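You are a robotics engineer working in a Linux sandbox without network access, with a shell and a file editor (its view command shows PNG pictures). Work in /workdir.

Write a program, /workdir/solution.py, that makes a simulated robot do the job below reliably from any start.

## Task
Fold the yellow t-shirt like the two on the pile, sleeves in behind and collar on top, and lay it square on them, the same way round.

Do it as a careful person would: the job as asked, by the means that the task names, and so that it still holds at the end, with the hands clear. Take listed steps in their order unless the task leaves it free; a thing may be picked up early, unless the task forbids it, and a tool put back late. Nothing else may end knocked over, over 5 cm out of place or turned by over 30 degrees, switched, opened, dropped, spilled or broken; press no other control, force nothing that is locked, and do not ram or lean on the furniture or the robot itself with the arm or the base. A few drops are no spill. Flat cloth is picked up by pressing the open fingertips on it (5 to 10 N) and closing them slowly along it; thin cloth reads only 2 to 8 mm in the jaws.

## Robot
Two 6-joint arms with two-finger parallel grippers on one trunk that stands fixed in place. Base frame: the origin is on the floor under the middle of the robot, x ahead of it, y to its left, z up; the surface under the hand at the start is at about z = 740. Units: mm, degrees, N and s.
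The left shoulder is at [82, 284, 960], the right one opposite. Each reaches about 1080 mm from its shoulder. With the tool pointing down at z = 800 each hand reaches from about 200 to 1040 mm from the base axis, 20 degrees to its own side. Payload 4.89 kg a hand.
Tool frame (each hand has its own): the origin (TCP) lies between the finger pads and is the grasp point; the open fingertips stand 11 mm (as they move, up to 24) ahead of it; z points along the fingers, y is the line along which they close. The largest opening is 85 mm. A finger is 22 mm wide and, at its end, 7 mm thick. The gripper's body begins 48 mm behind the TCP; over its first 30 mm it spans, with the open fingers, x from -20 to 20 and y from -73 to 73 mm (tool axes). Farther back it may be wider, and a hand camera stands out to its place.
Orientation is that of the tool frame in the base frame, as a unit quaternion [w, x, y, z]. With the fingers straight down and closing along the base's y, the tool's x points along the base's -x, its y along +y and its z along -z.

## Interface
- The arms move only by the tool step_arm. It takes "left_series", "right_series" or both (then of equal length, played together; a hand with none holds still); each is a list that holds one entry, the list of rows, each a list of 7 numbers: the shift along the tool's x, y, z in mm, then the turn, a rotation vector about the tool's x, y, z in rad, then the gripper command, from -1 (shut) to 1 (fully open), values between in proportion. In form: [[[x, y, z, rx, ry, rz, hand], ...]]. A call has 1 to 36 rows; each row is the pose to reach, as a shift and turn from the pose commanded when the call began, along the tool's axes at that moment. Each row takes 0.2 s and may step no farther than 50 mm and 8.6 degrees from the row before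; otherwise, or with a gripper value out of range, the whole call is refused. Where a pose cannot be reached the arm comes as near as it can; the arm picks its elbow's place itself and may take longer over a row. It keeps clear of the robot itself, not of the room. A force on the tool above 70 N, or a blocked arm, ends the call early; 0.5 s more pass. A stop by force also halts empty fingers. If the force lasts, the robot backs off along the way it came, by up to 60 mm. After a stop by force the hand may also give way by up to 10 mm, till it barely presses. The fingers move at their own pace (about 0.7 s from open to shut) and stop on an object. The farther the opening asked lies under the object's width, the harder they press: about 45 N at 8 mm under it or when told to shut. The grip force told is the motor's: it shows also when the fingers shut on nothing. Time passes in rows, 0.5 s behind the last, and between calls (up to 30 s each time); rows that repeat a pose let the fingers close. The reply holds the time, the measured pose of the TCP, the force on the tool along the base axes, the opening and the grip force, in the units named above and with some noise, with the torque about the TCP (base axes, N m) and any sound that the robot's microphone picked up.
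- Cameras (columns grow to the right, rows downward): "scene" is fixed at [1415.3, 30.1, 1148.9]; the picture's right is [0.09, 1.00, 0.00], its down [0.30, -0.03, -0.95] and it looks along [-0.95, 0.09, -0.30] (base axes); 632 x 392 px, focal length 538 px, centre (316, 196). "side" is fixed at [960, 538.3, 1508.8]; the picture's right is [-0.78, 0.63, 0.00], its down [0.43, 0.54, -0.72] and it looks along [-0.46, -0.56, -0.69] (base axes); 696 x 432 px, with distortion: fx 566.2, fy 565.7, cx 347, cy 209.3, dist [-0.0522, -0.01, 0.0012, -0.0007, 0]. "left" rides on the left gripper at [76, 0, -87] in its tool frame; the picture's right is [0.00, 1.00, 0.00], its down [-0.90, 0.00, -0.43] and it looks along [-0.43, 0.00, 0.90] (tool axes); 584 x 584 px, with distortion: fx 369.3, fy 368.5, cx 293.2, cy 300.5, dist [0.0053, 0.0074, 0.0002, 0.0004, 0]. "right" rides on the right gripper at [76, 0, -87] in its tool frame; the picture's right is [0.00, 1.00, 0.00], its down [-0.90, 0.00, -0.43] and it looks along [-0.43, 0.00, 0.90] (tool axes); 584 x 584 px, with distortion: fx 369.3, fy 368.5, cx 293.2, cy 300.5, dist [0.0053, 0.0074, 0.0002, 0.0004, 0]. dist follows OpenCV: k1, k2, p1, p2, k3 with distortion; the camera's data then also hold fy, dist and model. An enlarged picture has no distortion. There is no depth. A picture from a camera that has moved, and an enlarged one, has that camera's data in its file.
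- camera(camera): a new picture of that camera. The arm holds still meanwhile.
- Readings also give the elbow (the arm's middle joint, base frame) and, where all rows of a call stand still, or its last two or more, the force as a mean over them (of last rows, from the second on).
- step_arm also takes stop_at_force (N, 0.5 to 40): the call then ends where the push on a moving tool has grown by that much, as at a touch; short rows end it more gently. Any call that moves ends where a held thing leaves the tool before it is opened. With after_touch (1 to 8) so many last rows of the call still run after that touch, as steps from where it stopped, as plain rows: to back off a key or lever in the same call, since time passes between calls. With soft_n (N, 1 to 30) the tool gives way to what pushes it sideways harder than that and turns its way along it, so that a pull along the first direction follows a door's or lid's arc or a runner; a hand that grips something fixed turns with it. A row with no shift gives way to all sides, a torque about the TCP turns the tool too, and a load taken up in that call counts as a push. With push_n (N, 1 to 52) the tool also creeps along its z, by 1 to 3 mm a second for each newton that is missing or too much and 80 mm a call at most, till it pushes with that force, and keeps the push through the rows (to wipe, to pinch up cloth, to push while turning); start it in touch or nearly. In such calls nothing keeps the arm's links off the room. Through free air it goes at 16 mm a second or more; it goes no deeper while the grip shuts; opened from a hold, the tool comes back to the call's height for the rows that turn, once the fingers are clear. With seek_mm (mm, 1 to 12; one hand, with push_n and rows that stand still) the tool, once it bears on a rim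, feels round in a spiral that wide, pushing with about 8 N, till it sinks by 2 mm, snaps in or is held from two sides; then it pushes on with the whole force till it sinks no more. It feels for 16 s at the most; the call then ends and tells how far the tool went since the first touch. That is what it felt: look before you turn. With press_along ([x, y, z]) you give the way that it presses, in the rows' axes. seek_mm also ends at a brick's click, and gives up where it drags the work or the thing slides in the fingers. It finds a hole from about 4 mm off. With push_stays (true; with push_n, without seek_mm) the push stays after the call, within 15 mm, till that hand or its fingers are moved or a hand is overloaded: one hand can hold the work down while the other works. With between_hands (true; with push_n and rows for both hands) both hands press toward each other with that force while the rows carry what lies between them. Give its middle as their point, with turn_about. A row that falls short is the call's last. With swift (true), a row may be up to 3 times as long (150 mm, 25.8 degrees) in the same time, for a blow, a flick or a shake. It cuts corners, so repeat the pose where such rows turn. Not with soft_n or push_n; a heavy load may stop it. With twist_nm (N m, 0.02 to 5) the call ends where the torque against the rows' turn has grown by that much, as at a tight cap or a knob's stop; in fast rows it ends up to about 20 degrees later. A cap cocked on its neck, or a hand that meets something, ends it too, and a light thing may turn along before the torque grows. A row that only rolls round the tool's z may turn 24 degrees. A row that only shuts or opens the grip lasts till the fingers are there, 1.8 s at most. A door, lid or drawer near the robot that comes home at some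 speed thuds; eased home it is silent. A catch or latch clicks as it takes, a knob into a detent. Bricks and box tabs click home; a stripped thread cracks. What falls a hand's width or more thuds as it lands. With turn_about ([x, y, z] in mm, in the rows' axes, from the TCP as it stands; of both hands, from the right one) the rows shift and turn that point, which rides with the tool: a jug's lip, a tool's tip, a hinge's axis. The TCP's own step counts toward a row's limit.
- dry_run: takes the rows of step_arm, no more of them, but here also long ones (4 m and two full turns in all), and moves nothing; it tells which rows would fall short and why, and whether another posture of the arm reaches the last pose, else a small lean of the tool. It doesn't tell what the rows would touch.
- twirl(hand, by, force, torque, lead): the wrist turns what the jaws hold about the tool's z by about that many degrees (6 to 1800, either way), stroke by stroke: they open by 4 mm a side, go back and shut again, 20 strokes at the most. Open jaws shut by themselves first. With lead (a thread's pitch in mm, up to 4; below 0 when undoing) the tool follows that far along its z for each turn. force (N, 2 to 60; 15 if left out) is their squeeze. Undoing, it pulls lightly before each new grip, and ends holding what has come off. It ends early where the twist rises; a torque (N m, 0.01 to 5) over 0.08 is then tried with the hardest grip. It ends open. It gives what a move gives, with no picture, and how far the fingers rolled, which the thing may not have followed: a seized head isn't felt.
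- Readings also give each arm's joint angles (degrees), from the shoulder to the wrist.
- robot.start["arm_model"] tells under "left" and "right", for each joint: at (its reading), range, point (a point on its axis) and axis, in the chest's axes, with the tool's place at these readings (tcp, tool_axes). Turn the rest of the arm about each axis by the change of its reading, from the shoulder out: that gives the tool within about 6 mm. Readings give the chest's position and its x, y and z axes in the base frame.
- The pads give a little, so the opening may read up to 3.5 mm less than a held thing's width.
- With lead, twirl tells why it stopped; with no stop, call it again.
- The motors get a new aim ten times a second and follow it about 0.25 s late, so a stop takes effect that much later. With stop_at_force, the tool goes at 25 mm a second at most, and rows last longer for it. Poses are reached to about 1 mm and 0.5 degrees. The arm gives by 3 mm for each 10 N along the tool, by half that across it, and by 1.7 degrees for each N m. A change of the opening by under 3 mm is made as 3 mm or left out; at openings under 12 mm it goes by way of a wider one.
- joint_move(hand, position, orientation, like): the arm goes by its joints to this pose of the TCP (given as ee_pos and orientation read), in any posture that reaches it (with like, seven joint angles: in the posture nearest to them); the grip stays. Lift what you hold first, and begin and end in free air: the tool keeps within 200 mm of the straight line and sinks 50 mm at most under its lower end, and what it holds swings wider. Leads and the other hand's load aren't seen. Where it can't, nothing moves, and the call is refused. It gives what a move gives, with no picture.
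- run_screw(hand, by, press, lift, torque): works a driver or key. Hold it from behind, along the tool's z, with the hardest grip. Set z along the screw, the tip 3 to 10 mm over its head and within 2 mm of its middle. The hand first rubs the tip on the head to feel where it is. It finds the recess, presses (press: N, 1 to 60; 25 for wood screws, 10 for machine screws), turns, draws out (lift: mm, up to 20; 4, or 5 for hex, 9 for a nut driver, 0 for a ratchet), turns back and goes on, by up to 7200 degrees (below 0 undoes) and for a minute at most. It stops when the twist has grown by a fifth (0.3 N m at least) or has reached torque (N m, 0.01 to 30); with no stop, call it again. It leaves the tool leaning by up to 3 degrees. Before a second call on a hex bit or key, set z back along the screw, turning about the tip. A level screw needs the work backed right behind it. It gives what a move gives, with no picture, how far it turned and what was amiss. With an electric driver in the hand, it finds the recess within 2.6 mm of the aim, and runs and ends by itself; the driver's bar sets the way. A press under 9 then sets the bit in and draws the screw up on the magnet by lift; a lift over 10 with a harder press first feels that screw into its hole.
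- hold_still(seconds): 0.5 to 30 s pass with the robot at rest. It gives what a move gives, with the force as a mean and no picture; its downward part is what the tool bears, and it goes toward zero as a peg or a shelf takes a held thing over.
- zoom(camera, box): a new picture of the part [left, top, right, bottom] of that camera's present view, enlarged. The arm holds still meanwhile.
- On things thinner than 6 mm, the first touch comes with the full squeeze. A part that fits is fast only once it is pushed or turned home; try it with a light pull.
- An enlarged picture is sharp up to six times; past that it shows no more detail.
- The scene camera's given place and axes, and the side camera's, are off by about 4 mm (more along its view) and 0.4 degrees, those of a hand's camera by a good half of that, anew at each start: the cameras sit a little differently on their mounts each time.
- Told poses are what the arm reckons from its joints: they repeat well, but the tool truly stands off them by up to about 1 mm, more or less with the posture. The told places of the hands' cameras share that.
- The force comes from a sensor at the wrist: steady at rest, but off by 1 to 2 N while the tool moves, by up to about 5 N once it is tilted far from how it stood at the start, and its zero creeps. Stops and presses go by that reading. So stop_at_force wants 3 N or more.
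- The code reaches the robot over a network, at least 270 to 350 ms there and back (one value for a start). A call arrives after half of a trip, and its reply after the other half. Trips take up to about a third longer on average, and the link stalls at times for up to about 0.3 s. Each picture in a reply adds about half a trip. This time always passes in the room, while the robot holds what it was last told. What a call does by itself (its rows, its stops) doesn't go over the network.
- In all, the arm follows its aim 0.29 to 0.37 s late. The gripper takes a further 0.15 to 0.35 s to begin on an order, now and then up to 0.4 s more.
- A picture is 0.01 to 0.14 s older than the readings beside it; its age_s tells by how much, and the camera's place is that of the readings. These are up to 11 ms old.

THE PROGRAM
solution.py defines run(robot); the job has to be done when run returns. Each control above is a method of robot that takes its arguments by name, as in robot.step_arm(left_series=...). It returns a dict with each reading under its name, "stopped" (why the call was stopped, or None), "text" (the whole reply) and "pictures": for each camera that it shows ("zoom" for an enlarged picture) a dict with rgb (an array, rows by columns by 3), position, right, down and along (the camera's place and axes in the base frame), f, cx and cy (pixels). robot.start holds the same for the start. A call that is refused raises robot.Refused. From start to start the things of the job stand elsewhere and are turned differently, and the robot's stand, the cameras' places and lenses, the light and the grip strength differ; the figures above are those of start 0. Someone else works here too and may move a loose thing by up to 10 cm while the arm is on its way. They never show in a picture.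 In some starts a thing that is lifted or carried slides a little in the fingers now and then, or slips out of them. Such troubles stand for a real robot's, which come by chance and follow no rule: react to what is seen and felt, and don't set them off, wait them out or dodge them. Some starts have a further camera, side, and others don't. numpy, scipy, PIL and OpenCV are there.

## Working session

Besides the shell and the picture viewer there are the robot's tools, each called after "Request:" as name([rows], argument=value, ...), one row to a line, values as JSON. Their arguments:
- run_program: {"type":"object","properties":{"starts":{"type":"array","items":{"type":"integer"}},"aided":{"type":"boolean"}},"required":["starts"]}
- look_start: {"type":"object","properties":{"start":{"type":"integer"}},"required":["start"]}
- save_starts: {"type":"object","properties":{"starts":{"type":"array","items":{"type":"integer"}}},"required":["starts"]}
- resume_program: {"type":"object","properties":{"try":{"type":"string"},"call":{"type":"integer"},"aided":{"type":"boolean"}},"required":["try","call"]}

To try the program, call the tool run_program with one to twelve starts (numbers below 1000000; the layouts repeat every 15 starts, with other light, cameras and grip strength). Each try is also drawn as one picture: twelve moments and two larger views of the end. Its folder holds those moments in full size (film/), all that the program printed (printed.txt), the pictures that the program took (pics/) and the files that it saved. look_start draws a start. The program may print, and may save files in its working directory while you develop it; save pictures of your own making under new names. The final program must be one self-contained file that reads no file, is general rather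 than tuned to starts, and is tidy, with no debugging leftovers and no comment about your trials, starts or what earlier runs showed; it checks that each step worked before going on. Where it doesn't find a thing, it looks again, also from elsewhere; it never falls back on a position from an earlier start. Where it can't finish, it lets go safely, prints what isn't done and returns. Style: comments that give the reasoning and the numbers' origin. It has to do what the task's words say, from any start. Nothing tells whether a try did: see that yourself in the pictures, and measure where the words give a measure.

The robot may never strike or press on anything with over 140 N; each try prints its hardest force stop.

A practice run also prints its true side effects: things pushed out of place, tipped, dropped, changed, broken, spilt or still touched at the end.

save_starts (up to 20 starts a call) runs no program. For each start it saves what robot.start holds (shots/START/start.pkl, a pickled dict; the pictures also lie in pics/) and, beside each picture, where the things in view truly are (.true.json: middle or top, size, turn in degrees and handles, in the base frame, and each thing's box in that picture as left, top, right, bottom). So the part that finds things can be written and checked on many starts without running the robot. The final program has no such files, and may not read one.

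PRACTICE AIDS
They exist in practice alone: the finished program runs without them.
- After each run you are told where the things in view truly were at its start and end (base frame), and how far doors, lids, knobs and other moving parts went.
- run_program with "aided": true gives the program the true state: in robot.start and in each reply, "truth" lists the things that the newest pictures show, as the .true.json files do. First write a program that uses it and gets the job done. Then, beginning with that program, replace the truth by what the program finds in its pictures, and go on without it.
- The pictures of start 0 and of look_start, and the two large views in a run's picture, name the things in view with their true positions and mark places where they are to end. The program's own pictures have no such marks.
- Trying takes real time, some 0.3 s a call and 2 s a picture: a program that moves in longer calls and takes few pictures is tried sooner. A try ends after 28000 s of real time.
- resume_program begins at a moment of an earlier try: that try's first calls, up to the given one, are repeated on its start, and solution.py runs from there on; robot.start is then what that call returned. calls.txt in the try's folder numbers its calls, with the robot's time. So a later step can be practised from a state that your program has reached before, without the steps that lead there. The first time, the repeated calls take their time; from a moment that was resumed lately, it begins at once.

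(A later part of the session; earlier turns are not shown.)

```bash
cd /workdir && cat src/d_job.py
```

```text
# ---------------------------------------------------------------- the job

PRESS = 1.3          # mm that the fingertips are sent under the table top: 5 to 10 N on the cloth
RIM = 9.0            # mm by which a folded shirt's rounded rim makes it look small from above


class Hold:
    """A way of holding the shirt up: the mm between the hands and that hang under them, and, as
    (u, v) from the hands, half of the cloth that a lay leaves and where fingers come down next."""

    def __init__(self, span, hang, cloth, fingers):
        self.span, self.hang, self.cloth, self.fingers = span, hang, cloth, fingers


# The shirt is 315 mm wide, 420 over its sleeves and 425 long.
BY_ENDS = Hold(420, 330, ((0, -15), (110, -15), (215, -15), (180, 60), (165, 160), (0, 130), (60, 265), (165, 265)),
               ((150, 290),))
BY_HEM = Hold(285, 410, ((0, -15), (80, -15), (160, -15), (160, 40), (160, 90), (160, 140), (160, 190), (170, 225),
                         (195, 250), (210, 310), (175, 355), (120, 380), (0, 130), (0, 270), (55, 405)),
              ((0, -32), (176, 15), (215, 295)))


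def over(value):
    return np.maximum(value, 0)


class Job:
    def __init__(self, robot):
        self.hands = Hands(robot)
        self.level = TABLE
        self.last_grips = []

    # ------------------------------------------------------------ finding things

    def survey(self):
        """Map the table, find the shirt and the pile on it, and feel how high table and pile are."""
        hands, pictures = self.hands, []
        self.room = Grid(vec(650, -100), vec(600, 1100), 5.0)
        home = {hand: hands.at[hand][1] for hand in HANDS}
        # Looking down and ahead is enough as a rule; then to either side.
        for yaw, lean in ((0, -20), (0, 15), (40, 10), (-40, 10)):
            hands.move({hand: [pose((470, home[hand]), TABLE + 510, yaw, WIDE, lean * way(yaw))] for hand in HANDS})
            hands.settle()
            pictures += [hands.picture(hand) for hand in HANDS]
            if len(pictures) > 2 and self.map_table(pictures):
                break
        else:
            raise GiveUp("the yellow shirt and the pile were not both found")
        self.coarse = Grid(vec(600, -100), vec(460, 900), 20.0)
        self.low = {hand: self.lean_needed(hand, TABLE + 10) for hand in HANDS}
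        self.high = {hand: self.lean_needed(hand, TABLE + BY_HEM.hang + 15) for hand in HANDS}
        self.main = min(HANDS, key=lambda hand: norm(self.pile_at - hands.arm[hand].base[:2]))
        self.feel_heights()

    def map_table(self, pictures):
        views = [self.room.view(picture, TABLE) for picture in pictures]
        count = np.sum([seen for _, seen in views], 0)
        green = np.sum([np.minimum(greenness(rgb), 25) * seen for rgb, seen in views], 0) / np.maximum(count, 1)
        green = largest(morph(morph(green > 11, cv2.MORPH_CLOSE, 2), cv2.MORPH_OPEN, 4))
        if not green.any():
            return False
        hull = cv2.convexHull(cv2.findNonZero(green.astype(np.uint8)))
        hull = cv2.fillConvexPoly(np.zeros(green.shape, np.uint8), hull, 1) > 0
        views = [self.room.view(picture, TABLE + 10) for picture in pictures]
        yellow, red = (largest(hull & morph(np.any([test(rgb) & seen for rgb, seen in views], 0), cv2.MORPH_OPEN, 2))
                       for test in (is_yellow, is_red))
        if min(yellow.sum(), red.sum()) * self.room.cell ** 2 < 120 ** 2:
            return False
        self.shirt_at, self.pile_at = self.room.xy[yellow].mean(0), self.room.xy[red].mean(0)
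        self.table = self.room.depth(ndimage.binary_fill_holes(morph(green | yellow | red, cv2.MORPH_CLOSE, 4)))
        return True

    def lean_needed(self, hand, z):
        """A map of the lean that the hand needs to be at height z; 500 where none will do."""
        xy, base = self.coarse.xy.reshape(-1, 2), self.hands.arm[hand].base
        needed = np.full(len(xy), 500.0)
        for lean in sorted(range(-42, 67, 6), key=abs):
            rest = np.flatnonzero(needed == 500)
            out, poses = xy[rest] - base[:2], np.zeros((len(rest), 7))
            poses[:, XY], poses[:, Z], poses[:, YAW] = xy[rest], z, bearing(out.T) - 90 * np.sign(base[1])
            poses[:, LEAN] = lean * out / norm(out)[:, None]
            needed[rest[self.hands.can(hand, poses)]] = abs(lean)
        return needed.reshape(self.coarse.shape)

    def feel_heights(self):
        hands = self.hands
        for _ in range(3):
            self.see_pile(TABLE + 40)                      # two folded shirts
            top = hands.feel(self.main, self.pile.frame.origin, self.pile.top)
            if top is not None and top > TABLE + 20:
                break
        else:
            raise GiveUp("the top of the pile was not felt")
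        self.see_pile(top)
        hands.ground = lambda xy: np.where(self.pile.distance(xy) < 20, self.pile.top, self.level)
        # A bare spot, near where the work will be.
        xy = self.room.xy
        bare = xy[(self.table > 80) & (self.pile.distance(xy) > 90) & (norm(xy - self.shirt_at) > 280)]
        level = hands.feel(self.main, bare[np.argmin(norm(bare - vec(480, self.pile_at[1])))], TABLE)
        if level is None:
            raise GiveUp("the table was not felt")
        self.level = level

    def see_pile(self, top, hands=None):
        for height in (380, 520, 620):
            picture = self.hands.look(lift(self.pile_at, top), height, hands=hands or self.by_reach(self.pile_at))
            pile = Pile(Grid(self.pile_at, 300, 1.0), picture, top)
            if pile.found:
                self.pile_at = pile.frame.origin
                if pile.whole:
                    self.pile = pile
                    return
        raise GiveUp("the pile was not found")

    def by_reach(self, xy):
        return sorted(HANDS, key=lambda hand: self.coarse.read(self.low[hand], xy, 500) - 15 * (hand == self.main))

    def see_shirt(self, height=620, z=5):
        """The whole shirt from above, with its outline z mm over the table."""
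        for _ in range(3):
            picture = self.hands.look(lift(self.shirt_at, self.level), height, hands=self.by_reach(self.shirt_at))
            cloth = Cloth(Grid(self.shirt_at, 400, 2.0), [picture], self.level + z)
            cloth.picture = picture
            if cloth.found:
                off, self.shirt_at = norm(cloth.centre - self.shirt_at), cloth.centre
                if cloth.whole and off < 130:
                    return cloth
            height = 680
        raise GiveUp("the yellow shirt is not in sight")

    def can_pinch(self, grip):
        """Whether both fingers would come down on the table."""
        fingers = grip.fingers()
        return self.room.read(self.table, fingers).min() > 0 and self.pile.distance(fingers).min() > 8

    # ------------------------------------------------------------ opening it out

    def open_out(self):
        """Lift and lay the shirt until it lies flat on its front; gives its outline and hem."""
        for _ in range(10):
            try:
                cloth = self.see_shirt()
                # A t-shirt is about 1.7 times as wide open as folded.
                hem = find_hem(cloth, 1.35 * self.pile.width, 1.95 * self.pile.width)
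                if hem and self.is_flat(cloth, hem) and not self.is_face_up(cloth, hem):
                    return cloth, hem
                if not (hem and self.lay_by_hem(cloth, hem)):
                    self.lay_by_ends(cloth)
            except Mishap:
                self.put_down()
        raise GiveUp("the shirt could not be laid out flat")

    def is_flat(self, cloth, hem):
        """Full length, straight sides up to the armpits, and a sleeve out on either side."""
        length, half = cloth.reach(hem.frame.origin, hem.frame.axis), hem.width / 2
        heights = length * np.linspace(0.1, 0.5, 5)
        # The pile's corner or the table's edge may hide a little of a seam.
        seams = np.array([hem.frame.at(side * half, heights) for side in (1, -1)])
        free = (self.pile.distance(seams) > 10) & (self.room.read(self.table, seams) > 0)
        bulge = abs(cloth.sides(hem.frame, heights) - half)
        sleeves = cloth.sides(hem.frame, length * np.linspace(0.62, 0.85, 6))
        shoulders = cloth.sides(hem.frame, [length * 0.87])
        return (1.22 < length / hem.width < 1.42 and (bulge < np.where(free, 14, 30)).all()
                and sleeves.max(1).min() > half + 15 and shoulders.min() > 0.75 * half)

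    def is_face_up(self, cloth, hem):
        """The print is on the chest; on a shirt that is too short, that may be turned over."""
        length = cloth.reach(hem.frame.origin, hem.frame.axis)
        return length > 1.1 * hem.width and cloth.shows_print(hem.frame.at(0, 0.88 * hem.width))

    def lay_by_hem(self, cloth, hem):
        along = hem.line[1]
        left, right = (edge_grip(hem.corner[side] + side * 17 * along, left_of(along), 26, 14) for side in (1, -1))
        # Laid on away from its collar it keeps the same side down; laid towards it, it turns over.
        heading = bearing(hem.frame.axis) + (0 if self.is_face_up(cloth, hem) else 180)
        return self.lay_out((left, right.reversed()), BY_HEM, heading)

    def lay_by_ends(self, cloth):
        # Views from both sides cut away what a tall heap hides of the table between its limbs.
        target, pictures = lift(cloth.centre, self.level), [cloth.picture]
        for side in (1, -1):
            aside = vec(-60, 170 * side)
            pictures.append(self.hands.look(target, 430, aside, self.by_reach(cloth.centre + aside)))
        cloth = Cloth(Grid(cloth.centre, 400, 2.0), pictures, self.level + 6)
        if not cloth.found:
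            return
        ends = [grip for grip in cloth.ends() if self.can_pinch(grip)]
        pairs = [pair for pair in itertools.combinations(ends, 2) if norm(pair[0].xy - pair[1].xy) > 150]

        def merit(pair):
            again = all(any(norm(grip.xy - xy) < 60 for xy in self.last_grips) for grip in pair)
            return sum(grip.merit for grip in pair) + min(norm(pair[0].xy - pair[1].xy), 320) / 500 - again

        for pair in sorted(pairs, key=merit, reverse=True)[:3]:
            if self.lay_out(pair, BY_ENDS):
                return
        self.drag(ends)

    def places_to_lay(self, hold, natural=None):
        """Where the hands could end a lay, best first: (cost, their middle, the way they go)."""
        ends, found = self.room.xy[::2, ::2][self.table[::2, ::2] > 0], []
        ends = ends[np.all([self.coarse.read(self.low[hand], ends, 500) < 400 for hand in [self.main]], 0)]
        for heading in [*range(130, 231, 10), *range(-55, 56, 5)]:
            frame = Frame((0, 0), -way(heading))

            def room(u, v):
                xy = ends + frame.at(u, v)
                return self.room.read(self.table, xy, -99), self.pile.distance(xy)

            def lean(maps, hand, u, v):
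                return self.coarse.read(maps[hand], ends + frame.at(u, v), 500)

            # Costs count as degrees of lean. Hands side by side have the most room.
            cost = 0.15 * abs(wrap(2 * heading)) / 2 + 0.01 * norm(ends - self.pile_at)
            if natural is None:
                cost += 40 * (abs(heading) < 90)           # the sleeves are best left near the robot
            else:
                cost += 0.5 * over(abs(wrap(heading - natural)) - 55)
            for hand, side in zip(HANDS, np.sign(frame.across[1]) * vec(1, -1)):
                # Cloth may hang over the table's edge a little, but fingers need the table under them.
                for u, v in hold.cloth:
                    inside, clear = room(side * u, v)
                    cost += 0.15 * over(10 - inside) + over(-25 - inside) + 0.1 * over(30 - clear) + over(8 - clear)
                for u, v in hold.fingers:
                    inside, clear = room(side * u, v)
                    cost += 0.3 * over(35 - inside) + 1.5 * over(12 - inside) + 0.2 * over(45 - clear) + 2 * over(18 - clear)
                    cost += 0.6 * lean(self.low, hand if natural is None else self.main, side * u, v)
                # Where the shirt's far end first comes down.
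                for u in (50, 150):
                    inside, clear = room(side * u, hold.hang + 35)
                    cost += 0.03 * over(-inside) + 0.1 * over(-clear)
                start = side * hold.span / 2, hold.hang + 35
                cost += 0.5 * lean(self.low, hand, start[0], 0) + 0.2 * lean(self.high, hand, *start)
                # The other arm's shoulder and upper arm fill the room within 200 mm of its base and beyond it.
                off = ends + frame.at(*start) - self.hands.arm[other(hand)].base[:2]
                off[:, 1] = over(off[:, 1] * (1 if hand == "left" else -1))
                cost += over(200 - norm(off))
            for _ in range(8):
                k = cost.argmin()
                found.append((cost[k], ends[k], heading))
                cost[norm(ends - ends[k]) < 25] = np.inf
        return sorted(found, key=lambda place: place[0])

    def lay_way(self, end, heading, span, length, flips):
        """Both hands' waypoints, from where the shirt hangs just clear of the table to its release.
        They go down at 35 degrees until its end trails, then at 45, at which it lies down without
        being dragged or left slack. Unflipped, the hands' cameras are on the outside."""
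        ahead, ways = way(heading), {}
        across = left_of(ahead) * np.sign(ahead[0])
        for hand, side, flip in zip(HANDS, (1, -1), flips):
            xy = end + side * across * span / 2
            yaw = self.hands.yaw_for(hand, xy - ahead * length / 2, bearing(-side * across) + flip)
            ways[hand] = [pose(xy - back * ahead, self.level + height, yaw, opening, -lean * ahead)
                          for back, height, lean, opening in (
                              (length + 35, length + 15, 36, 0), (length - 55, length - 50, 30, 0),
                              (40, 50, 28, 0), (0, 15, 28, 0), (0, 15, 28, 28), (-26, 30, 22, 28), (-26, 130, 0, 28))]
        return ways

    def plan_lay(self, grips, hold, natural):
        """The best lay that both arms can do: their pinches, their way up, and lay_way's arguments.
        Each grip closes square to the way in which its cloth will be pulled, to its own right."""
        hands, apart = self.hands, min(norm(grips[0].xy - grips[1].xy), hold.span)
        pinches = {(hand, grip, flip): hands.pinch_way(hand, grip, self.level - PRESS, flip)
                   for hand in HANDS for grip in grips for flip in (0, 180)}
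        places = [place for place in self.places_to_lay(hold, natural) if place[0] < 300]
        for (self.cost, end, heading), flips in itertools.product(places, itertools.product((0, 180), repeat=2)):
            spin = 0 if natural is None else wrap(heading - natural)
            to_left = way(heading - spin + 90 * np.sign(way(heading)[0]))
            pair = sorted(grips, key=lambda grip: -grip.xy @ to_left)
            pinch = {hand: pinches[hand, grip, flip] for hand, grip, flip in zip(HANDS, pair, flips)}
            if not all(pinch.values()):
                continue
            narrow, wide = (self.lay_way(end, heading, width, hold.hang, flips) for width in (apart, hold.span + 15))
            # Up first, so that the cloth leaves the table before it is carried anywhere near the pile.
            up = {}
            for hand in HANDS:
                first, last = pinch[hand][-1], narrow[hand][0]
                up[hand] = [altered(first, z=first[Z] + 30),
                            altered(0.7 * first + 0.3 * last, z=self.level + 0.85 * hold.hang), last]
            if (hands.fit({hand: up[hand] + wide[hand] for hand in HANDS})
                    and hands.rows({hand: pinch[hand] + up[hand] + wide[hand] for hand in HANDS})):
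                return pinch, up, end, heading, flips
        return None

    def lay_out(self, grips, hold, natural=None):
        """Lift the shirt by two grips, pull it taut between them and lay it down. False if the
        hands can't. `natural` is the heading that leaves the wanted side down with no turn."""
        plan = all(map(self.can_pinch, grips)) and self.plan_lay(grips, hold, natural)
        if not plan:
            return False
        hands, (pinch, up, end, heading, flips), span, length = self.hands, plan, hold.span, hold.hang
        self.last_grips = [grip.xy for grip in grips]
        hands.pinch(pinch)
        self.shirt_at = end - way(heading) * hold.cloth[-1][1] / 2
        hands.move(up)
        for far in (span + 15, span + 60, span + 130):
            ways = {hand: way_[:1] for hand, way_ in self.lay_way(end, heading, far, length, flips).items()}
            if not hands.rows(ways) or hands.move(ways, stride=12, stop_at_force=3):
                break
        # A little slack takes the strain out; more only if the arms can't lay it so wide.
        taut = norm(hands.at["left"][XY] - hands.at["right"][XY]) - 6
        lays = [self.lay_way(end, heading, width, length, flips) for width in (taut, (taut + span) / 2, span + 15)]
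        hands.move(next((lay for lay in lays if hands.rows(lay, 42)), lays[-1]), stride=42)
        self.last_grips = [hands.at[hand][XY] for hand in HANDS]
        return True

    def drag(self, ends):
        """With one hand, draw the shirt out by an end to where both can work on it."""
        for grip in sorted(ends, key=lambda grip: -grip.merit):
            for hand, flip in itertools.product(self.by_reach(grip.xy), (0, 180)):
                pinch = self.hands.pinch_way(hand, grip, self.level - PRESS, flip)
                if pinch and self.hands.strain(hand, pinch) < np.inf:
                    self.hands.pinch({hand: pinch})
                    self.put_down()
                    return
        raise GiveUp("no part of the shirt is within reach")

    def put_down(self):
        """Open the hands and lift them. What hangs from one is first drawn out along the table."""
        hands = self.hands
        for _ in range(3):
            try:
                high = [hand for hand in HANDS if hands.holds(hand) and hands.at[hand][Z] > self.level + 60]
                for hand in HANDS:
                    if hand not in high[-1:] and hands.at[hand][OPENING] == 0:
                        hands.let_go(hand)
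                if high:
                    self.draw_out(high[-1])
                return
            except Mishap:
                continue
        raise GiveUp("the shirt could not be laid down")

    def draw_out(self, hand):
        hands, now = self.hands, self.hands.at[hand]
        _, end, heading = self.places_to_lay(BY_ENDS)[0]
        self.shirt_at = middle = end - 130 * way(heading)
        side = left_of(way(heading)) * np.sign(way(heading)[0]) * np.sign(hands.arm[hand].base[1])
        for (back, height), flip in itertools.product(((240, 480), (120, 420), (0, 380), (-100, 300)), (0, 180)):
            yaw = hands.yaw_for(hand, middle, bearing(side) + flip)
            way_ = [altered(now, z=max(now[Z], self.level + 250)), pose(middle - back * side, self.level + height, yaw, 0),
                    pose(middle + 170 * side, self.level + 45, yaw, 0), pose(middle + 200 * side, self.level + 15, yaw, 0)]
            if hands.strain(hand, way_) < np.inf:
                hands.move({hand: way_})
                break
        hands.let_go(hand)

    # ------------------------------------------------------------ folding

    def fold(self, edge, inward, goal, onwards, bite, onto):
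        """Turn an edge over so that it comes to lie at `goal`, pointing `onwards`, and let it go
        `onto` mm over the table."""
        # Where the outer finger has no room beside the edge, it comes down on the cloth.
        for outside in (12, 5, -5, -15, -25):
            bite = max(bite, 24 - outside)
            grip = edge_grip(edge, inward, bite, outside)
            if self.can_pinch(grip):
                break
        hands, plans = self.hands, []
        travel, spin = (goal - bite * onwards) - (edge + bite * inward), wrap(bearing(onwards) - bearing(inward))
        for hand, flip in itertools.product(HANDS, (0, 180)):
            pinch = self.can_pinch(grip) and hands.pinch_way(hand, grip, self.level - PRESS, flip)
            if not pinch:
                continue
            first = pinch[-1]
            # Up and down at about 50 degrees, so that the flap neither pulls nor pushes the rest.
            # The fingers trail more and more, to leave the edge pointing onwards.
            arc = [altered(first, xy=first[XY] + share * travel, z=self.level + share * onto + rise * norm(travel),
                           yaw=first[YAW] + share * spin, lean=first[LEAN] - lean * onwards)
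                   for share, rise, lean in ((0.08, 0.2, 0), (0.28, 0.43, 6), (0.5, 0.58, 19),
                                             (0.72, 0.47, 29), (0.9, 0.22, 38), (1, 0, 42))]
            arc += release(arc[-1], onwards, bite)
            plans.append((hands.strain(hand, pinch + arc) + 8 * (hand != self.main), hand, pinch, arc))
        strain, hand, pinch, arc = min(plans, key=lambda plan: plan[0], default=[np.inf] * 4)
        if strain == np.inf:
            raise Mishap("an edge is out of reach")
        try:
            hands.pinch({hand: pinch})
            hands.move({hand: arc}, stride=32)
        except Mishap:
            hands.let_go(hand)             # the next look tells what is left to do

    def fold_sides(self, cloth, hem):
        """Fold both sides onto the back, to the pile's width: each by its sleeve, then by its hem."""
        frame, half = hem.frame, (self.pile.width + RIM) / 2
        length = cloth.reach(frame.origin, frame.axis)
        for side, part in itertools.product((1, -1), (self.sleeve, self.corner)):
            for tries in range(4):
                fold = part(cloth, frame, side, half, hem.width, length)
                if side * frame.own(fold[0])[0] < half + 25:
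                    break
                if tries == 3:
                    raise Mishap("a side does not stay folded")
                self.fold(*fold[:3], -side * frame.across, fold[3] + 3 * tries, fold[4])
                # The other half's outline, which this fold leaves alone, tells if the shirt has shifted.
                u, v = frame.own(cloth.edge[::4])
                cloth = self.see_shirt(560, 8)
                frame, misfit = cloth.follow(frame, u[side * u < 30], v[side * u < 30])
                if misfit > 8:
                    raise Mishap("the shirt is out of shape")
        return cloth, frame.axis

    @staticmethod
    def sleeve(cloth, frame, side, half, width, length, share=0.73, slant=0, extra=4):
        v = share * length
        out = cloth.reach(frame.at(0, v), side * frame.across)
        goal = frame.at(side * (2 * (half - extra) - out + 9), v + slant)
        return frame.at(side * out, v), -side * frame.across, goal, 22, 21

    @staticmethod
    def corner(cloth, frame, side, half, width, length, up=30, extra=10):
        u, v = frame.own(cloth.edge)
        k = np.argmax(side * u - 0.8 * v)
        low, edge, high = cloth.edge[(k - side * np.array([5, up // 2, up // 2 + 14])) % len(u)]
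        goal = frame.at(side * (2 * (half - extra) - width / 2 + 9), up)
        return edge, side * left_of(unit(low - high)), goal, 18, 17

    def fold_hem(self, cloth, axis):
        """Fold the hem up towards the collar, to the pile's length."""
        for tries in range(4):
            frame, _, length = cloth.oblong(axis)
            flap = length - self.pile.length
            if flap < 60:
                return cloth, frame.axis
            if tries < 3:
                self.fold(frame.at(0, -length / 2), frame.axis, frame.at(0, 2 * flap - length / 2 - 20), frame.axis,
                          24 + 4 * tries, 38)
                self.shirt_at = frame.at(0, flap / 2)
                cloth = self.see_shirt(480, 15)
        raise Mishap("the hem does not stay folded")

    # ------------------------------------------------------------ onto the pile

    def carry(self, cloth, axis):
        """Lift the folded shirt by its fold and lay it on the pile, which turns its front up."""
        hands, pile, plans = self.hands, self.pile, []
        frame, _, length = cloth.oblong(axis)
        grip, hang = edge_grip(frame.at(0, -length / 2), frame.axis, BITE, 18), length - BITE + 15
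        ahead, end = -pile.frame.axis, pile.frame.at(0, -length / 2 + GIVE)
        for hand, flip, more in itertools.product(HANDS, (0, 180), (0, 360, -360)):
            pinch = self.can_pinch(grip) and hands.pinch_way(hand, grip, self.level, flip)
            if not pinch:
                continue
            first, yaw = pinch[-1], pinch[-1][YAW] + wrap(bearing(ahead) - bearing(frame.axis)) + more
            # Peel it up over its collar end, so that it is not dragged.
            peeled = altered(first, xy=first[XY] + 0.7 * hang * frame.axis, z=self.level + hang + 15, lean=(0, 0))
            up = [altered(first, xy=first[XY] + 10 * frame.axis, z=first[Z] + 40), peeled,
                  altered(peeled, z=pile.top + hang + 35)]
            lay = [pose(end - back * ahead, pile.top + height, yaw, 0, -lean * ahead)
                   for back, height, lean in ((hang + 40, hang + 25, 15), (hang - 55, hang - 40, 30), (35, 50, 48), (0, 20, 50))]
            lay += release(lay[-1], ahead, BITE, 30)
            plans.append((hands.strain(hand, pinch + up + lay), hand, pinch, up, lay))
        strain, hand, pinch, up, lay = min(plans, key=lambda plan: plan[0], default=[np.inf] * 5)
        if strain == np.inf:
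            raise Mishap("no hand can carry the shirt to the pile")
        hands.pinch({hand: pinch})
        hands.move({hand: up + lay[:1]})
        hands.move({hand: lay[1:]}, stride=32)
        self.shirt_at = pile.frame.origin


BITE, GIVE = 36, 20


def release(last, onwards, bite, opening=22):
    """Waypoints that open the fingers and draw them off an edge, the way that it points."""
    free = altered(last, opening=opening)
    return [free, altered(free, xy=free[XY] + (bite + 14) * onwards, z=free[Z] + 5),
            altered(free, xy=free[XY] + (bite + 30) * onwards, z=free[Z] + 90, lean=0.6 * free[LEAN])]
```

```bash
cd /workdir && cat my/e11.py my/dev.py my/res.py my/mk.sh my/pk.py my/fake.py my/off.py my/off2.py; ls runs | tail -15
```

```text
from functools import partial
_pl=Job.plan_lay
def plan_lay(s,g,hold,natural):
    r=_pl(s,g,hold,natural); log('lay',r and (r[2].tolist(),r[3],r[4],round(s.cost))); return r
Job.plan_lay=plan_lay
_mi=Mishap.__init__
def mi(s,*a): log('MISHAP',*a); _mi(s,*a)
Mishap.__init__=mi
_fl=Job.is_flat
def fl(s,c,h):
    r=_fl(s,c,h); log('flat?',r,h.fault,h.width,c.area/1000,c.reach(h.frame.origin,h.frame.axis)); return r
Job.is_flat=fl
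def middle(cloth,frame,side,half,width,length,share=.48,extra=8):
    v=share*length; out=cloth.reach(frame.at(0,v),side*frame.across)
    return frame.at(side*out,v),-side*frame.across,frame.at(side*(2*(half-extra)-out+9),v),18,17
def sleeve2(cloth,frame,side,half,width,length):
    u,v=frame.own(cloth.edge); sc=ndimage.gaussian_filter1d(np.where(v>.55*length,side*u+.15*v,0),6,mode='wrap'); k=np.argmax(sc)
    return cloth.edge[k],-side*frame.across,frame.at(side*(2*(half-4)-195+9),.75*length),22,21
S,Cn=Job.sleeve,Job.corner
V={1:[partial(S,share=.76),Cn],2:[partial(S,share=.69),Cn],3:[partial(S,share=.73,slant=-14),Cn],4:[middle,sleeve2,Cn],5:[partial(middle,share=.25),sleeve2,Cn],6:[partial(S,share=.73,slant=-6),partial(Cn,up=56)]}
VAR={0:(1,2,36),2:(3,4,26),3:(5,6,36),4:(2,1,26),5:(4,3,36),7:(6,5,26),8:(1,3,36),9:(3,2,46),10:(2,6,36),12:(4,1,46),13:(6,4,36),14:(3,3,26)}
def fold_sides(self,cloth,hem,var):
    frame, half = hem.frame, (self.pile.width + RIM) / 2
    length = cloth.reach(frame.origin, frame.axis)
    for side,vv in zip((1,-1),var):
        for n,part in enumerate(V[vv]):
            for tries in range(2):
                fold = part(cloth, frame, side, half, hem.width, length)
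                if side * frame.own(fold[0])[0] < half + 25: break
                self.fold(*fold[:3], -side * frame.across, fold[3] + 3 * tries, fold[4])
                u, v = frame.own(cloth.edge[::4]); TAG[0]=f'f{"LR"[side<0]}v{vv}n{n}'
                cloth = self.see_shirt(560, 8)
                f2, misfit = cloth.follow(frame, u[side * u < 30], v[side * u < 30]); log('shift',np.array(frame.own(f2.origin)),bearing(f2.axis)-bearing(frame.axis),misfit); frame=f2
    return cloth, frame.axis
def run(robot):
    global BITE
    spy=Spy(robot,330); job=Job(spy); sid=start_id(robot); var=VAR.get(sid%15,VAR[0]); log('start',sid,var); H=job.hands; BITE=var[2]
    try:
        job.survey(); P=job.pile; log('pile',P.frame.origin,bearing(P.frame.axis),P.width,P.length,P.top,'level',job.level,job.main,spy.pile and (spy.pile['centre'],spy.pile['yaw']))
        cv2.imwrite('table.png',np.clip(job.table+128,0,255).astype(np.uint8))
        TAG[0]='o'; cloth,hem=job.open_out(); log('frame',hem.frame.origin,bearing(hem.frame.axis),hem.width)
        cloth,axis=fold_sides(job,cloth,hem,var[:2]); f,w,l=cloth.oblong(axis); log('strip',f.origin,bearing(f.axis),w,l)
        if sid%15 in(0,4,9,13):
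            for s in(1,-1):
                d=H.pinch_pose(job.main,f.at(s*40,l/2-115),job.level+9,bearing(f.axis)+90,45)
                if d is not None: H.move({job.main:[altered(d,z=d[Z]+80),altered(d,z=d[Z]+30),altered(d,z=d[Z]+10),d,altered(d,z=d[Z]+.1),altered(d,z=d[Z]+.2),altered(d,z=d[Z]+30),altered(d,z=d[Z]+80)]})
            TAG[0]='fpress'; cloth=job.see_shirt(560,8)
        TAG[0]='half'; cloth,axis=job.fold_hem(cloth,axis); f,w,l=cloth.oblong(axis); log('pack',f.origin,bearing(f.axis),w,l)
        TAG[0]='side'; H.look(lift(job.shirt_at,job.level+15),150,aside=-260*f.across*np.sign(f.across[1])*(1 if job.main=='right' else -1),hands=(job.main,))
        job.carry(cloth,axis); TAG[0]='end'
        cloth=job.see_shirt(480,58); f,w,l=cloth.oblong(P.frame.axis); log('end',np.array(P.frame.own(f.origin)),bearing(f.axis)-bearing(P.frame.axis),w,l)
        TAG[0]='last'; H.look(lift(job.shirt_at,job.level+55),120,aside=vec(-60,-280),hands=('right',))
    except TimeUp: log('time up')
    except Exception: log(traceback.format_exc())

# ======================= dev harness
import time, pickle, traceback
LOG=open('log.txt','a',buffering=1)
def log(*a): print(*[np.round(x,1).tolist() if isinstance(x,(np.ndarray,float)) else x for x in a],file=LOG)

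class TimeUp(BaseException): pass
class Spy:
    def __init__(s,robot,limit):
        s.r=robot; s.start=robot.start; s.Refused=robot.Refused; s.n=0; s.t=robot.start.get('t',0); s.limit=limit; s.y=None; s.pile=None; s.calls=0; s.t0=time.time(); s.note(robot.start)
    def note(s,r):
        for t in r.get('truth',[]) or []:
            if 'yellow' in t['name']: s.y=t
            if 'red' in t['name']: s.pile=t
    def step_arm(s,**k):
        if s.t>s.limit: raise TimeUp()
        t0=time.time(); r=s.r.step_arm(**k); s.t=r['t']; s.calls+=1
        m=f"t={r['t']:.1f} #{s.calls} real={time.time()-t0:.0f}"
        for h in HANDS:
            if h+'_series' in k: m+=f" | {h[0]}{len(k[h+'_series'][0])} {np.round(r[h+'_ee_pos']).astype(int).tolist()} F={r[h+'_contact_force']} w={r[h+'_grip_width']}"
        log(m,(r['stopped'] or '')[:90]); return r
    def hold_still(s,**k):
        s.calls+=1; r=s.r.hold_still(**k); s.t=r['t']; return r
    def camera(s,**k):
        s.calls+=1; r=s.r.camera(**k); s.note(r); return r
    def __getattr__(s,n): return getattr(s.r,n)
TAG=['s']
_pic=Hands.picture
def _picture(self,hand):
    p=_pic(self,hand); s=self.robot; s.n+=1
    name=f'p{s.n:02d}_{TAG[0]}'
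    pickle.dump({'pic':{**p,'rgb':cv2.imencode('.png',p['rgb'])[1],'clear':cv2.imencode('.png',p['clear'])[1].ravel()},'truth':s.y,'pile':s.pile,'t':s.t},open(name+'.pkl','wb'))
    if s.y: log('pic',name,f'#{s.calls}',{k:s.y.get(k) for k in('own_corners','neck','top_z','lies_open')})
    else: log('pic',name,f'#{s.calls}')
    return p
Hands.picture=_picture

# ======================= resume helpers
def resumed(robot,level,pile_at,top,shirt_at,limit=2000):
    r=robot.hold_still(seconds=0.5); st=dict(r); st['arm_model']=MODEL; st.setdefault('chest position',[-0.2,0.1,960.1])
    spy=Spy(robot,limit); spy.start=st; spy.t=r['t']; job=Job(spy); job.level=level; job.shirt_at=np.array(shirt_at,float); job.pile_at=np.array(pile_at,float)
    job.coarse = Grid(vec(600, -100), vec(460, 900), 20.0)
    job.low = {hand: job.lean_needed(hand, TABLE + 10) for hand in HANDS}; job.main='right'
    return spy,job
SH=[0]; CAMS={}
def shot(spy,p,half,tag,cam='scene'):
    if cam not in CAMS: CAMS[cam]=spy.r.camera(camera=cam)['pictures'][cam]
    c=CAMS[cam]; x,y=project(c,np.array(p,float)); h=half*c['f']/((p-c['position'])@c['along']); H,W=c['rgb'].shape[:2]
    box=[int(np.clip(x-h,0,W-40)),int(np.clip(y-.6*h,0,H-30)),int(np.clip(x+h,40,W)),int(np.clip(y+.6*h,30,H))]
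    try: z=spy.r.zoom(camera=cam,box=box)['pictures']['zoom']['rgb']
    except Exception as e: log('zoom',e); return
    SH[0]+=1; cv2.imwrite(f'z{SH[0]:02d}_{tag}.jpg',z[:,:,::-1])
def peek(job,tag,height=470,hands=None):
    TAG[0]=tag; p=job.hands.look(lift(job.shirt_at,job.level),height,hands=hands or job.by_reach(job.shirt_at))
    return Cloth(Grid(job.shirt_at,400,2.),[p],job.level+8)
#!/bin/bash
cd /workdir; cat src/[a-z]_*.py > solution.py
if [ -n "$1" ]; then cat my/dev.py my/model.py my/res.py >> solution.py; sed 's/A(kv\[0\])/np.array(kv[0])/' my/ids.py >> solution.py; cat my/$1.py >> solution.py; fi
"""sheet of pictures cropped about the yellow blob: pk.py RUN starts regex cols size [last]"""
exec(open('/workdir/my/off.py').read()); import re
run,starts,rx,cols,size=sys.argv[1],sys.argv[2].split(','),sys.argv[3],int(sys.argv[4]),int(sys.argv[5]); ims=[]
for s in starts:
    fs=[f for f in sorted(glob.glob(f'/workdir/runs/{run}_start{s}/p*.pkl')) if re.search(rx,f.split('/')[-1])]
    if len(sys.argv)>6: fs=fs[-int(sys.argv[6]):]
    for f in fs:
        p,t,d=load(f); rgb=p['rgb']; m=largest(morph(is_yellow(rgb.astype(float))&(p['clear']>0),cv2.MORPH_OPEN,2))
        if m.sum()<50: m[:]=1
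        y,x=np.nonzero(m); c=np.array([(x.min()+x.max())/2,(y.min()+y.max())/2]); h=max(np.ptp(x),np.ptp(y))*.5+22
        k=size/(2*h); im=cv2.warpAffine(bgr(rgb),np.array([[k,0,size/2-k*c[0]],[0,k,size/2-k*c[1]]]),(size,size),flags=cv2.INTER_CUBIC); text(im,s+' '+f.split('/')[-1][:-4]); ims.append(im)
ims+=[ims[0]*0]*(-len(ims)%cols); cv2.imwrite('/workdir/my/v.png',np.vstack([np.hstack(ims[i:i+cols]) for i in range(0,len(ims),cols)]))
"""kinematic stand-in for smoke tests; the shirt is a scripted polygon"""
import pickle,sys,os,numpy as np,cv2,json,glob
from scipy.spatial.transform import Rotation as Ro
EDGE={0:(80,255),1:(-370,265),2:(-70,215),3:(-170,300),4:(-220,260),5:(30,200),7:(330,210),8:(-170,290),9:(-230,295),10:(20,200),11:(30,205),12:(-120,245),13:(330,200),14:(40,205)}
HP={0:(801,66,839,-186,-93),1:(752,-403,778,-673,-74),2:(703,-82,740,-361,-90),3:(844,-177,880,-485,-69),4:(794,-222,828,-521,-88),5:(708,26,791,-253,-112),7:(733,359,750,60,-90),8:(842,-171,807,-482,-105),9:(836,-206,840,-520,-90),10:(743,20,766,-286,-95),11:(736,29,746,-256,-82),12:(759,-105,808,-429,-114),13:(696,330,749,60,-64),14:(774,52,777,-283,-72)}
HEAP=[(135,40),(135,-20),(85,-55),(40,-115),(-35,-135),(-38,-85),(30,-72),(-40,-70),(-135,-70),(-140,-20),(-110,15),(-50,15),(-90,45),(-55,62),(-15,50),(-70,125),(-45,145),(30,105)]
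LAY1=[(0,210),(35,215),(45,165),(290,155),(290,-155),(45,-165),(35,-215),(0,-210)]
FLAT=[(0,155),(240,158),(310,210),(370,170),(418,55),(398,0),(418,-55),(370,-170),(310,-210),(240,-158),(0,-155)]
TOP=[(418,55),(398,0),(418,-55)]; RF=[(370,-170),(310,-210),(240,-158),(0,-155)]; LF=[(0,92),(200,97),(395,88)]
STEPS=[[(0,60),(15,152),(150,100),(395,88)]+TOP+RF,LF+TOP+RF,LF+TOP+[(395,-88),(150,-100),(15,-152),(0,-60)],LF+TOP+[(395,-88),(200,-97),(0,-92)],[(190,95),(395,88)]+TOP+[(395,-88),(190,-95)]]
class Fake:
    class Refused(Exception): pass
    def __init__(s,n):
        s.start=pickle.load(open(f'/workdir/shots/{n}/start.pkl','rb')); s.L=n%15; s.t=0; s.stage=0
        s.p={h:np.array(s.start[h+'_ee_pos']) for h in('left','right')}; s.R={h:Ro.from_quat(np.roll(s.start[h+'_orientation'],-1)).as_matrix() for h in s.p}; s.w={h:85. for h in s.p}
        s.poly=np.array(HEAP)+HP[s.L][:2]; s.frame=None
    def rd(s,st=None):
        r={'t':s.t,'stopped':st,'text':''}
        for h in s.p: r.update({h+'_ee_pos':s.p[h].tolist(),h+'_orientation':np.roll(Ro.from_matrix(s.R[h]).as_quat(),1).tolist(),h+'_grip_width':max(4,round(s.w[h],1)),h+'_contact_force':[0,0,0]})
        return r
    def hold_still(s,seconds): s.t+=seconds+.4; return s.rd()
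    def step_arm(s,left_series=None,right_series=None,stop_at_force=None,**k):
        S={h:np.array(x[0]) for h,x in(('left',left_series),('right',right_series)) if x}; p0=dict(s.p); R0=dict(s.R); s.t+=.85
        for a in S.values():
            assert 1<=len(a)<=36; b=np.vstack([np.zeros(7),a]); assert np.linalg.norm(np.diff(b[:,:3],axis=0),axis=1).max()<=50
            assert np.degrees((Ro.from_rotvec(b[:-1,3:6]).inv()*Ro.from_rotvec(b[1:,3:6])).magnitude()).max()<=8.6
        for i in range(len(a)):
            s.t+=.2; w0=s.w[list(S)[0]]; was=all(w<1 for w in s.w.values()); prev=(s.p['left']+s.p['right'])/2
            for h,a in S.items(): s.p[h]=p0[h]+R0[h]@a[i,:3]; s.R[h]=R0[h]@Ro.from_rotvec(a[i,3:6]).as_matrix(); s.w[h]=(a[i,6]+1)*42.5
            mid=(s.p['left']+s.p['right'])/2
            if was and mid[2]>1000: s.hi=mid
            if was and s.w['left']>1:
                s.stage+=1; d=(s.p['left']-s.p['right'])[:2]; d/=np.linalg.norm(d); v=np.array([-d[1],d[0]]); v*=np.sign(v@(s.hi-mid)[:2])
                s.poly=np.array([mid[:2]+v*(x-15)+d*y for x,y in(LAY1 if s.stage==1 else FLAT)]); s.frame=(mid[:2]-15*v,v,np.array([-v[1],v[0]]))
            elif len(S)==1 and w0<1 and s.w[h]>1 and s.stage>=2:
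                s.stage+=1; o,v,d=s.frame
                if s.stage<8: s.poly=np.array([o+v*x+d*y for x,y in STEPS[s.stage-3]])
                else: v=-(s.R[h][:2,2]/np.linalg.norm(s.R[h][:2,2]))*-1; d=np.array([-v[1],v[0]]); s.poly=np.array([s.p[h][:2]+v*(x-195)+d*y for x,y in STEPS[4]]); s.z=795
            if stop_at_force:
                if len(S)==2 and np.linalg.norm(s.p['left']-s.p['right'])>(410 if s.stage==0 else 288): return s.rd('force')
                if len(S)==1:
                    h=list(S)[0]; z=782 if np.linalg.norm(s.p[h][:2]-HP[s.L][2:4])<90 else 740
                    if s.p[h][2]-11<z: s.p[h][2]=z+11; return s.rd('force')
        return s.rd()
    def camera(s,camera):
        if camera=='scene': return {'pictures':{}}
        R=s.R[camera]; P=dict(position=s.p[camera]+R@[76,0,-87],right=R[:,1],down=R@[-.902,0,-.432],along=R@[-.432,0,.902],f=369.,cx=292.,cy=292.)
        im=np.zeros((584,584,3),np.uint8)+110
        def poly(q,z,c,line=False):
            q=np.array(q,float); q=np.vstack([np.linspace(a,b,30) for a,b in zip(q,np.roll(q,-1,0))]); X=np.c_[q,np.full(len(q),z)]-P['position']; d=np.maximum(X@P['along'],20)
            u=(np.c_[292+369*X@P['right']/d,292+369*X@P['down']/d]*8).astype(np.int32)
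            cv2.polylines(im,[u],False,c,2,8,3) if line else cv2.fillPoly(im,[u],c,8,3)
        ye,xe=EDGE[s.L]; poly([(xe,ye),(xe+270,ye),(xe+270,ye+130),(xe+820,ye+130),(xe+820,ye-1200),(xe,ye-1200)],740,(130,170,145))
        a=np.radians(HP[s.L][4]+90); v=np.array([np.cos(a),np.sin(a)]); u=np.array([-v[1],v[0]]); c=np.array(HP[s.L][2:4])
        poly([c+i*114*v+j*94*u for i,j in((1,1),(1,-1),(-1,-1),(-1,1))],776,(230,100,90)); poly([c+95*v+45*u,c+65*v,c+95*v-45*u],776,(170,70,60),True)
        poly(s.poly,getattr(s,'z',744),(250,230,100)); P['rgb']=im; s.t+=.5
        r={'pictures':{camera:P}}
        if s.stage>1:
            o,v,d=s.frame; r['truth']=[{'name':'yellow t-shirt','own_corners':[[*(o+v*x+d*y),745] for x,y in((0,155),(0,-155),(310,-210),(310,210))],'neck':[*(o+v*388),745]}]
        return r
if __name__=='__main__':
    os.makedirs('/tmp/fk',exist_ok=True); os.chdir('/tmp/fk'); src=open('/workdir/solution.py').read()
    import time
    for n in map(int,sys.argv[1].split(',')):
        os.system('rm -f /tmp/fk/*'); G={'__name__':'sol'}; exec(compile(src,'/workdir/solution.py','exec'),G); f=Fake(n); t0=time.time(); G['run'](f)
        print('== start',n,'sim',round(f.t),'cpu',round(time.time()-t0,1))
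        if os.path.exists('log.txt'): print(''.join(l[:200]+('\n' if len(l)>200 else '') for l in open('log.txt') if len(sys.argv)>2 or not l.startswith(('t=','pic'))),end='')
import pickle,glob,sys,json
exec(open('/workdir/src/a_geom.py').read()); exec(open('/workdir/src/b_see.py').read())
sys.path.insert(0,'/workdir/my'); from montage import mont
ST=pickle.load(open('/workdir/shots/0/start.pkl','rb'))
ARMS={h:Arm(ST['arm_model'][h],np.array(ST['chest position'])) for h in HANDS}
def qR(q): return Rotation.from_quat(np.roll(q,-1)).as_matrix()
def prep(p,r,h=None):
    if h is None: h=min(HANDS,key=lambda h:norm(np.array(r[h+'_ee_pos'])-p['position']))
    o=HANDS[h=='left']
    p['clear']=clear_of_robot(p,np.array(r[h+'_ee_pos']),qR(r[h+'_orientation']),r[h+'_grip_width'],ARMS[o].solve(np.array(r[o+'_ee_pos']),qR(r[o+'_orientation']))[0]); return p
def load(f):
    d=pickle.load(open(f,'rb')); p=d['pic']; p['rgb']=cv2.imdecode(p['rgb'],1)
    if p.get('clear') is None:
        if 'left_ee_pos' in d.get('read',{}): prep(p,d['read'])
        else:
            L=np.radians(CAMERA_LEAN); y=p['right']; z=np.cos(L)*p['along']-np.sin(L)*p['down']; z=unit(z); x=np.cross(y,z); R=np.stack([x,y,z],1)
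            p['clear']=clear_of_robot(p,p['position']-R@CAMERA,R,85,{})
    elif p['clear'].ndim==1: p['clear']=cv2.imdecode(p['clear'],0)
    return p,d.get('truth'),d
def px(g,xy): return tuple(int(round(v)) for v in ((g.corner-xy)/g.cell)[::-1])
def bgr(rgb): return np.ascontiguousarray(np.clip(rgb,0,255).astype(np.uint8)[:,:,::-1])
def text(im,s,y=14): cv2.putText(im,s,(3,y),0,.45,(0,0,0),3); cv2.putText(im,s,(3,y),0,.45,(255,255,255),1)
exec(open('/workdir/my/off.py').read()); exec(open('/workdir/src/c_move.py').read()); exec(open('/workdir/src/d_job.py').read())
from fake import Fake
def mkjob(n,D=None):
    job=Job(Fake(n)); job.survey(); return job
008_start7
009_start7
010_start7
011_start0
011_start10
011_start12
011_start13
011_start14
011_start2
011_start3
011_start4
011_start5
011_start7
011_start8
011_start9
```

```bash
cd /workdir && for s in 0 2 3 4 5 7 8 10 12 14; do echo "== $s"; grep -E "^(pile|frame|strip|lay )" runs/011_start$s/log.txt | cut -c1-150 | tail -4; grep -E "^pile" runs/011_start$s/log.txt | cut -c1-150; done; cat my/ids.py | cut -c1-300; ls runs/011_start0 | head -8
```

```text
== 0
lay ([340.0, -200.0], 190, (0, 0), 6)
lay ([680.0, -380.0], 5, (0, 0), 5)
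frame [694.3, -379.1] -173.0 317.0
strip [492.2, -409.1] -173.3 197.0 428.8
pile [833.2, -187.1] -2.8 179.2 216.4 782.0 level 740.1 right ([839.0, -186.0, 771.0], -93.0)
== 2
lay ([270.0, -320.0], 170, (0, 0), 22)
lay ([620.0, -80.0], 40, (0, 0), 44)
frame [639.8, -70.8] -139.4 314.6
strip [485.5, -208.1] -140.7 200.0 428.9
pile [740.2, -362.6] 0.6 178.7 217.5 781.5 level 739.5 right ([740.0, -361.0, 771.0], -90.0)
== 3
lay ([330.0, -410.0], 180, (0, 0), 10)
lay ([700.0, -390.0], 10, (0, 0), 16)
frame [715.1, -398.2] -171.4 315.2
strip [508.5, -433.2] -172.0 197.0 431.3
pile [874.8, -488.7] 20.7 180.7 218.1 781.1 level 739.5 right ([880.0, -485.0, 771.0], -69.0)
== 4
lay ([330.0, -410.0], 180, (0, 0), 15)
lay ([690.0, -230.0], 40, (0, 0), 31)
frame [714.9, -220.9] -139.8 319.7
strip [550.3, -352.2] -140.5 205.5 431.1
pile [826.3, -519.7] 3.2 181.2 220.3 780.7 level 739.4 right ([828.0, -521.0, 771.0], -88.0)
== 5
lay ([320.0, -330.0], 190, (0, 0), 7)
lay ([620.0, -360.0], 0, (0, 0), 9)
frame [633.2, -355.4] -177.0 317.8
strip [430.0, -365.2] -178.1 197.0 429.3
pile [786.2, -252.8] -21.3 181.3 219.0 780.9 level 739.4 right ([791.0, -253.0, 771.0], -112.0)
== 7
lay ([290.0, 10.0], 180, (0, 0), 5)
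lay ([620.0, -100.0], 0, (0, 0), 7)
frame [636.3, -112.3] 176.1 316.6
strip [430.1, -105.5] 176.6 205.0 424.7
pile [781.2, 59.8] 12.3 181.3 221.6 781.3 level 739.6 left ([784.0, 62.0, 771.0], -79.0)
== 8
lay ([310.0, -380.0], 180, (0, 0), 12)
lay ([680.0, -170.0], 45, (0, 0), 31)
frame [697.8, -165.9] -135.3 321.1
strip [550.8, -314.2] -134.4 203.0 433.8
pile [805.2, -480.7] -14.0 181.5 220.4 780.7 level 739.4 right ([807.0, -482.0, 771.0], -105.0)
== 10
lay ([280.0, -200.0], 170, (0, 0), 20)
lay ([640.0, 10.0], 40, (0, 0), 21)
frame [653.6, 17.7] -139.2 316.0
strip [494.9, -118.4] -140.3 200.5 417.7
pile [764.8, -288.2] -3.8 179.6 218.1 781.7 level 739.7 right ([766.0, -286.0, 771.0], -95.0)
== 12
lay ([320.0, -350.0], 180, (0, 0), 9)
lay ([320.0, -350.0], 180, (0, 0), 9)
lay ([640.0, -340.0], 5, (0, 0), 25)
frame [659.3, -315.2] -170.3 315.4
pile [804.3, -426.9] -23.6 180.7 218.9 780.8 level 739.2 right ([808.0, -429.0, 771.0], -114.0)
== 14
lay ([300.0, -330.0], 190, (0, 0), 8)
lay ([640.0, 0.0], 40, (0, 0), 17)
frame [650.0, 18.6] -136.9 315.1
strip [501.6, -119.4] -137.6 196.5 425.0
pile [774.0, -283.8] 18.6 179.2 216.7 780.6 level 739.4 right ([777.0, -283.0, 771.0], -72.0)
IDS={(194, -682, 1248): 3, (1381, -96, 1231): 23, (85, -535, 1249): 8, (1059, -552, 1165): 5, (1228, 354, 1199): 17, (162, -598, 1175): 35, (1334, 44, 1121): 26, (1336, 264, 1064): 27, (870, 245, 1254): 21, (1377, -179, 1247): 9, (1383, 50, 1131): 2, (281, 712, 1113): 11, (995, -627, 1101): 25, (110
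def start_id(robot):
    p=robot.start['pictures']['scene']['position']
    return min(IDS.items(),key=lambda kv:np.linalg.norm(A(kv[0])-p))[1]
calls.txt
film
film.png
log.txt
p01_s.pkl
p02_s.pkl
p03_s.pkl
p04_s.pkl
```

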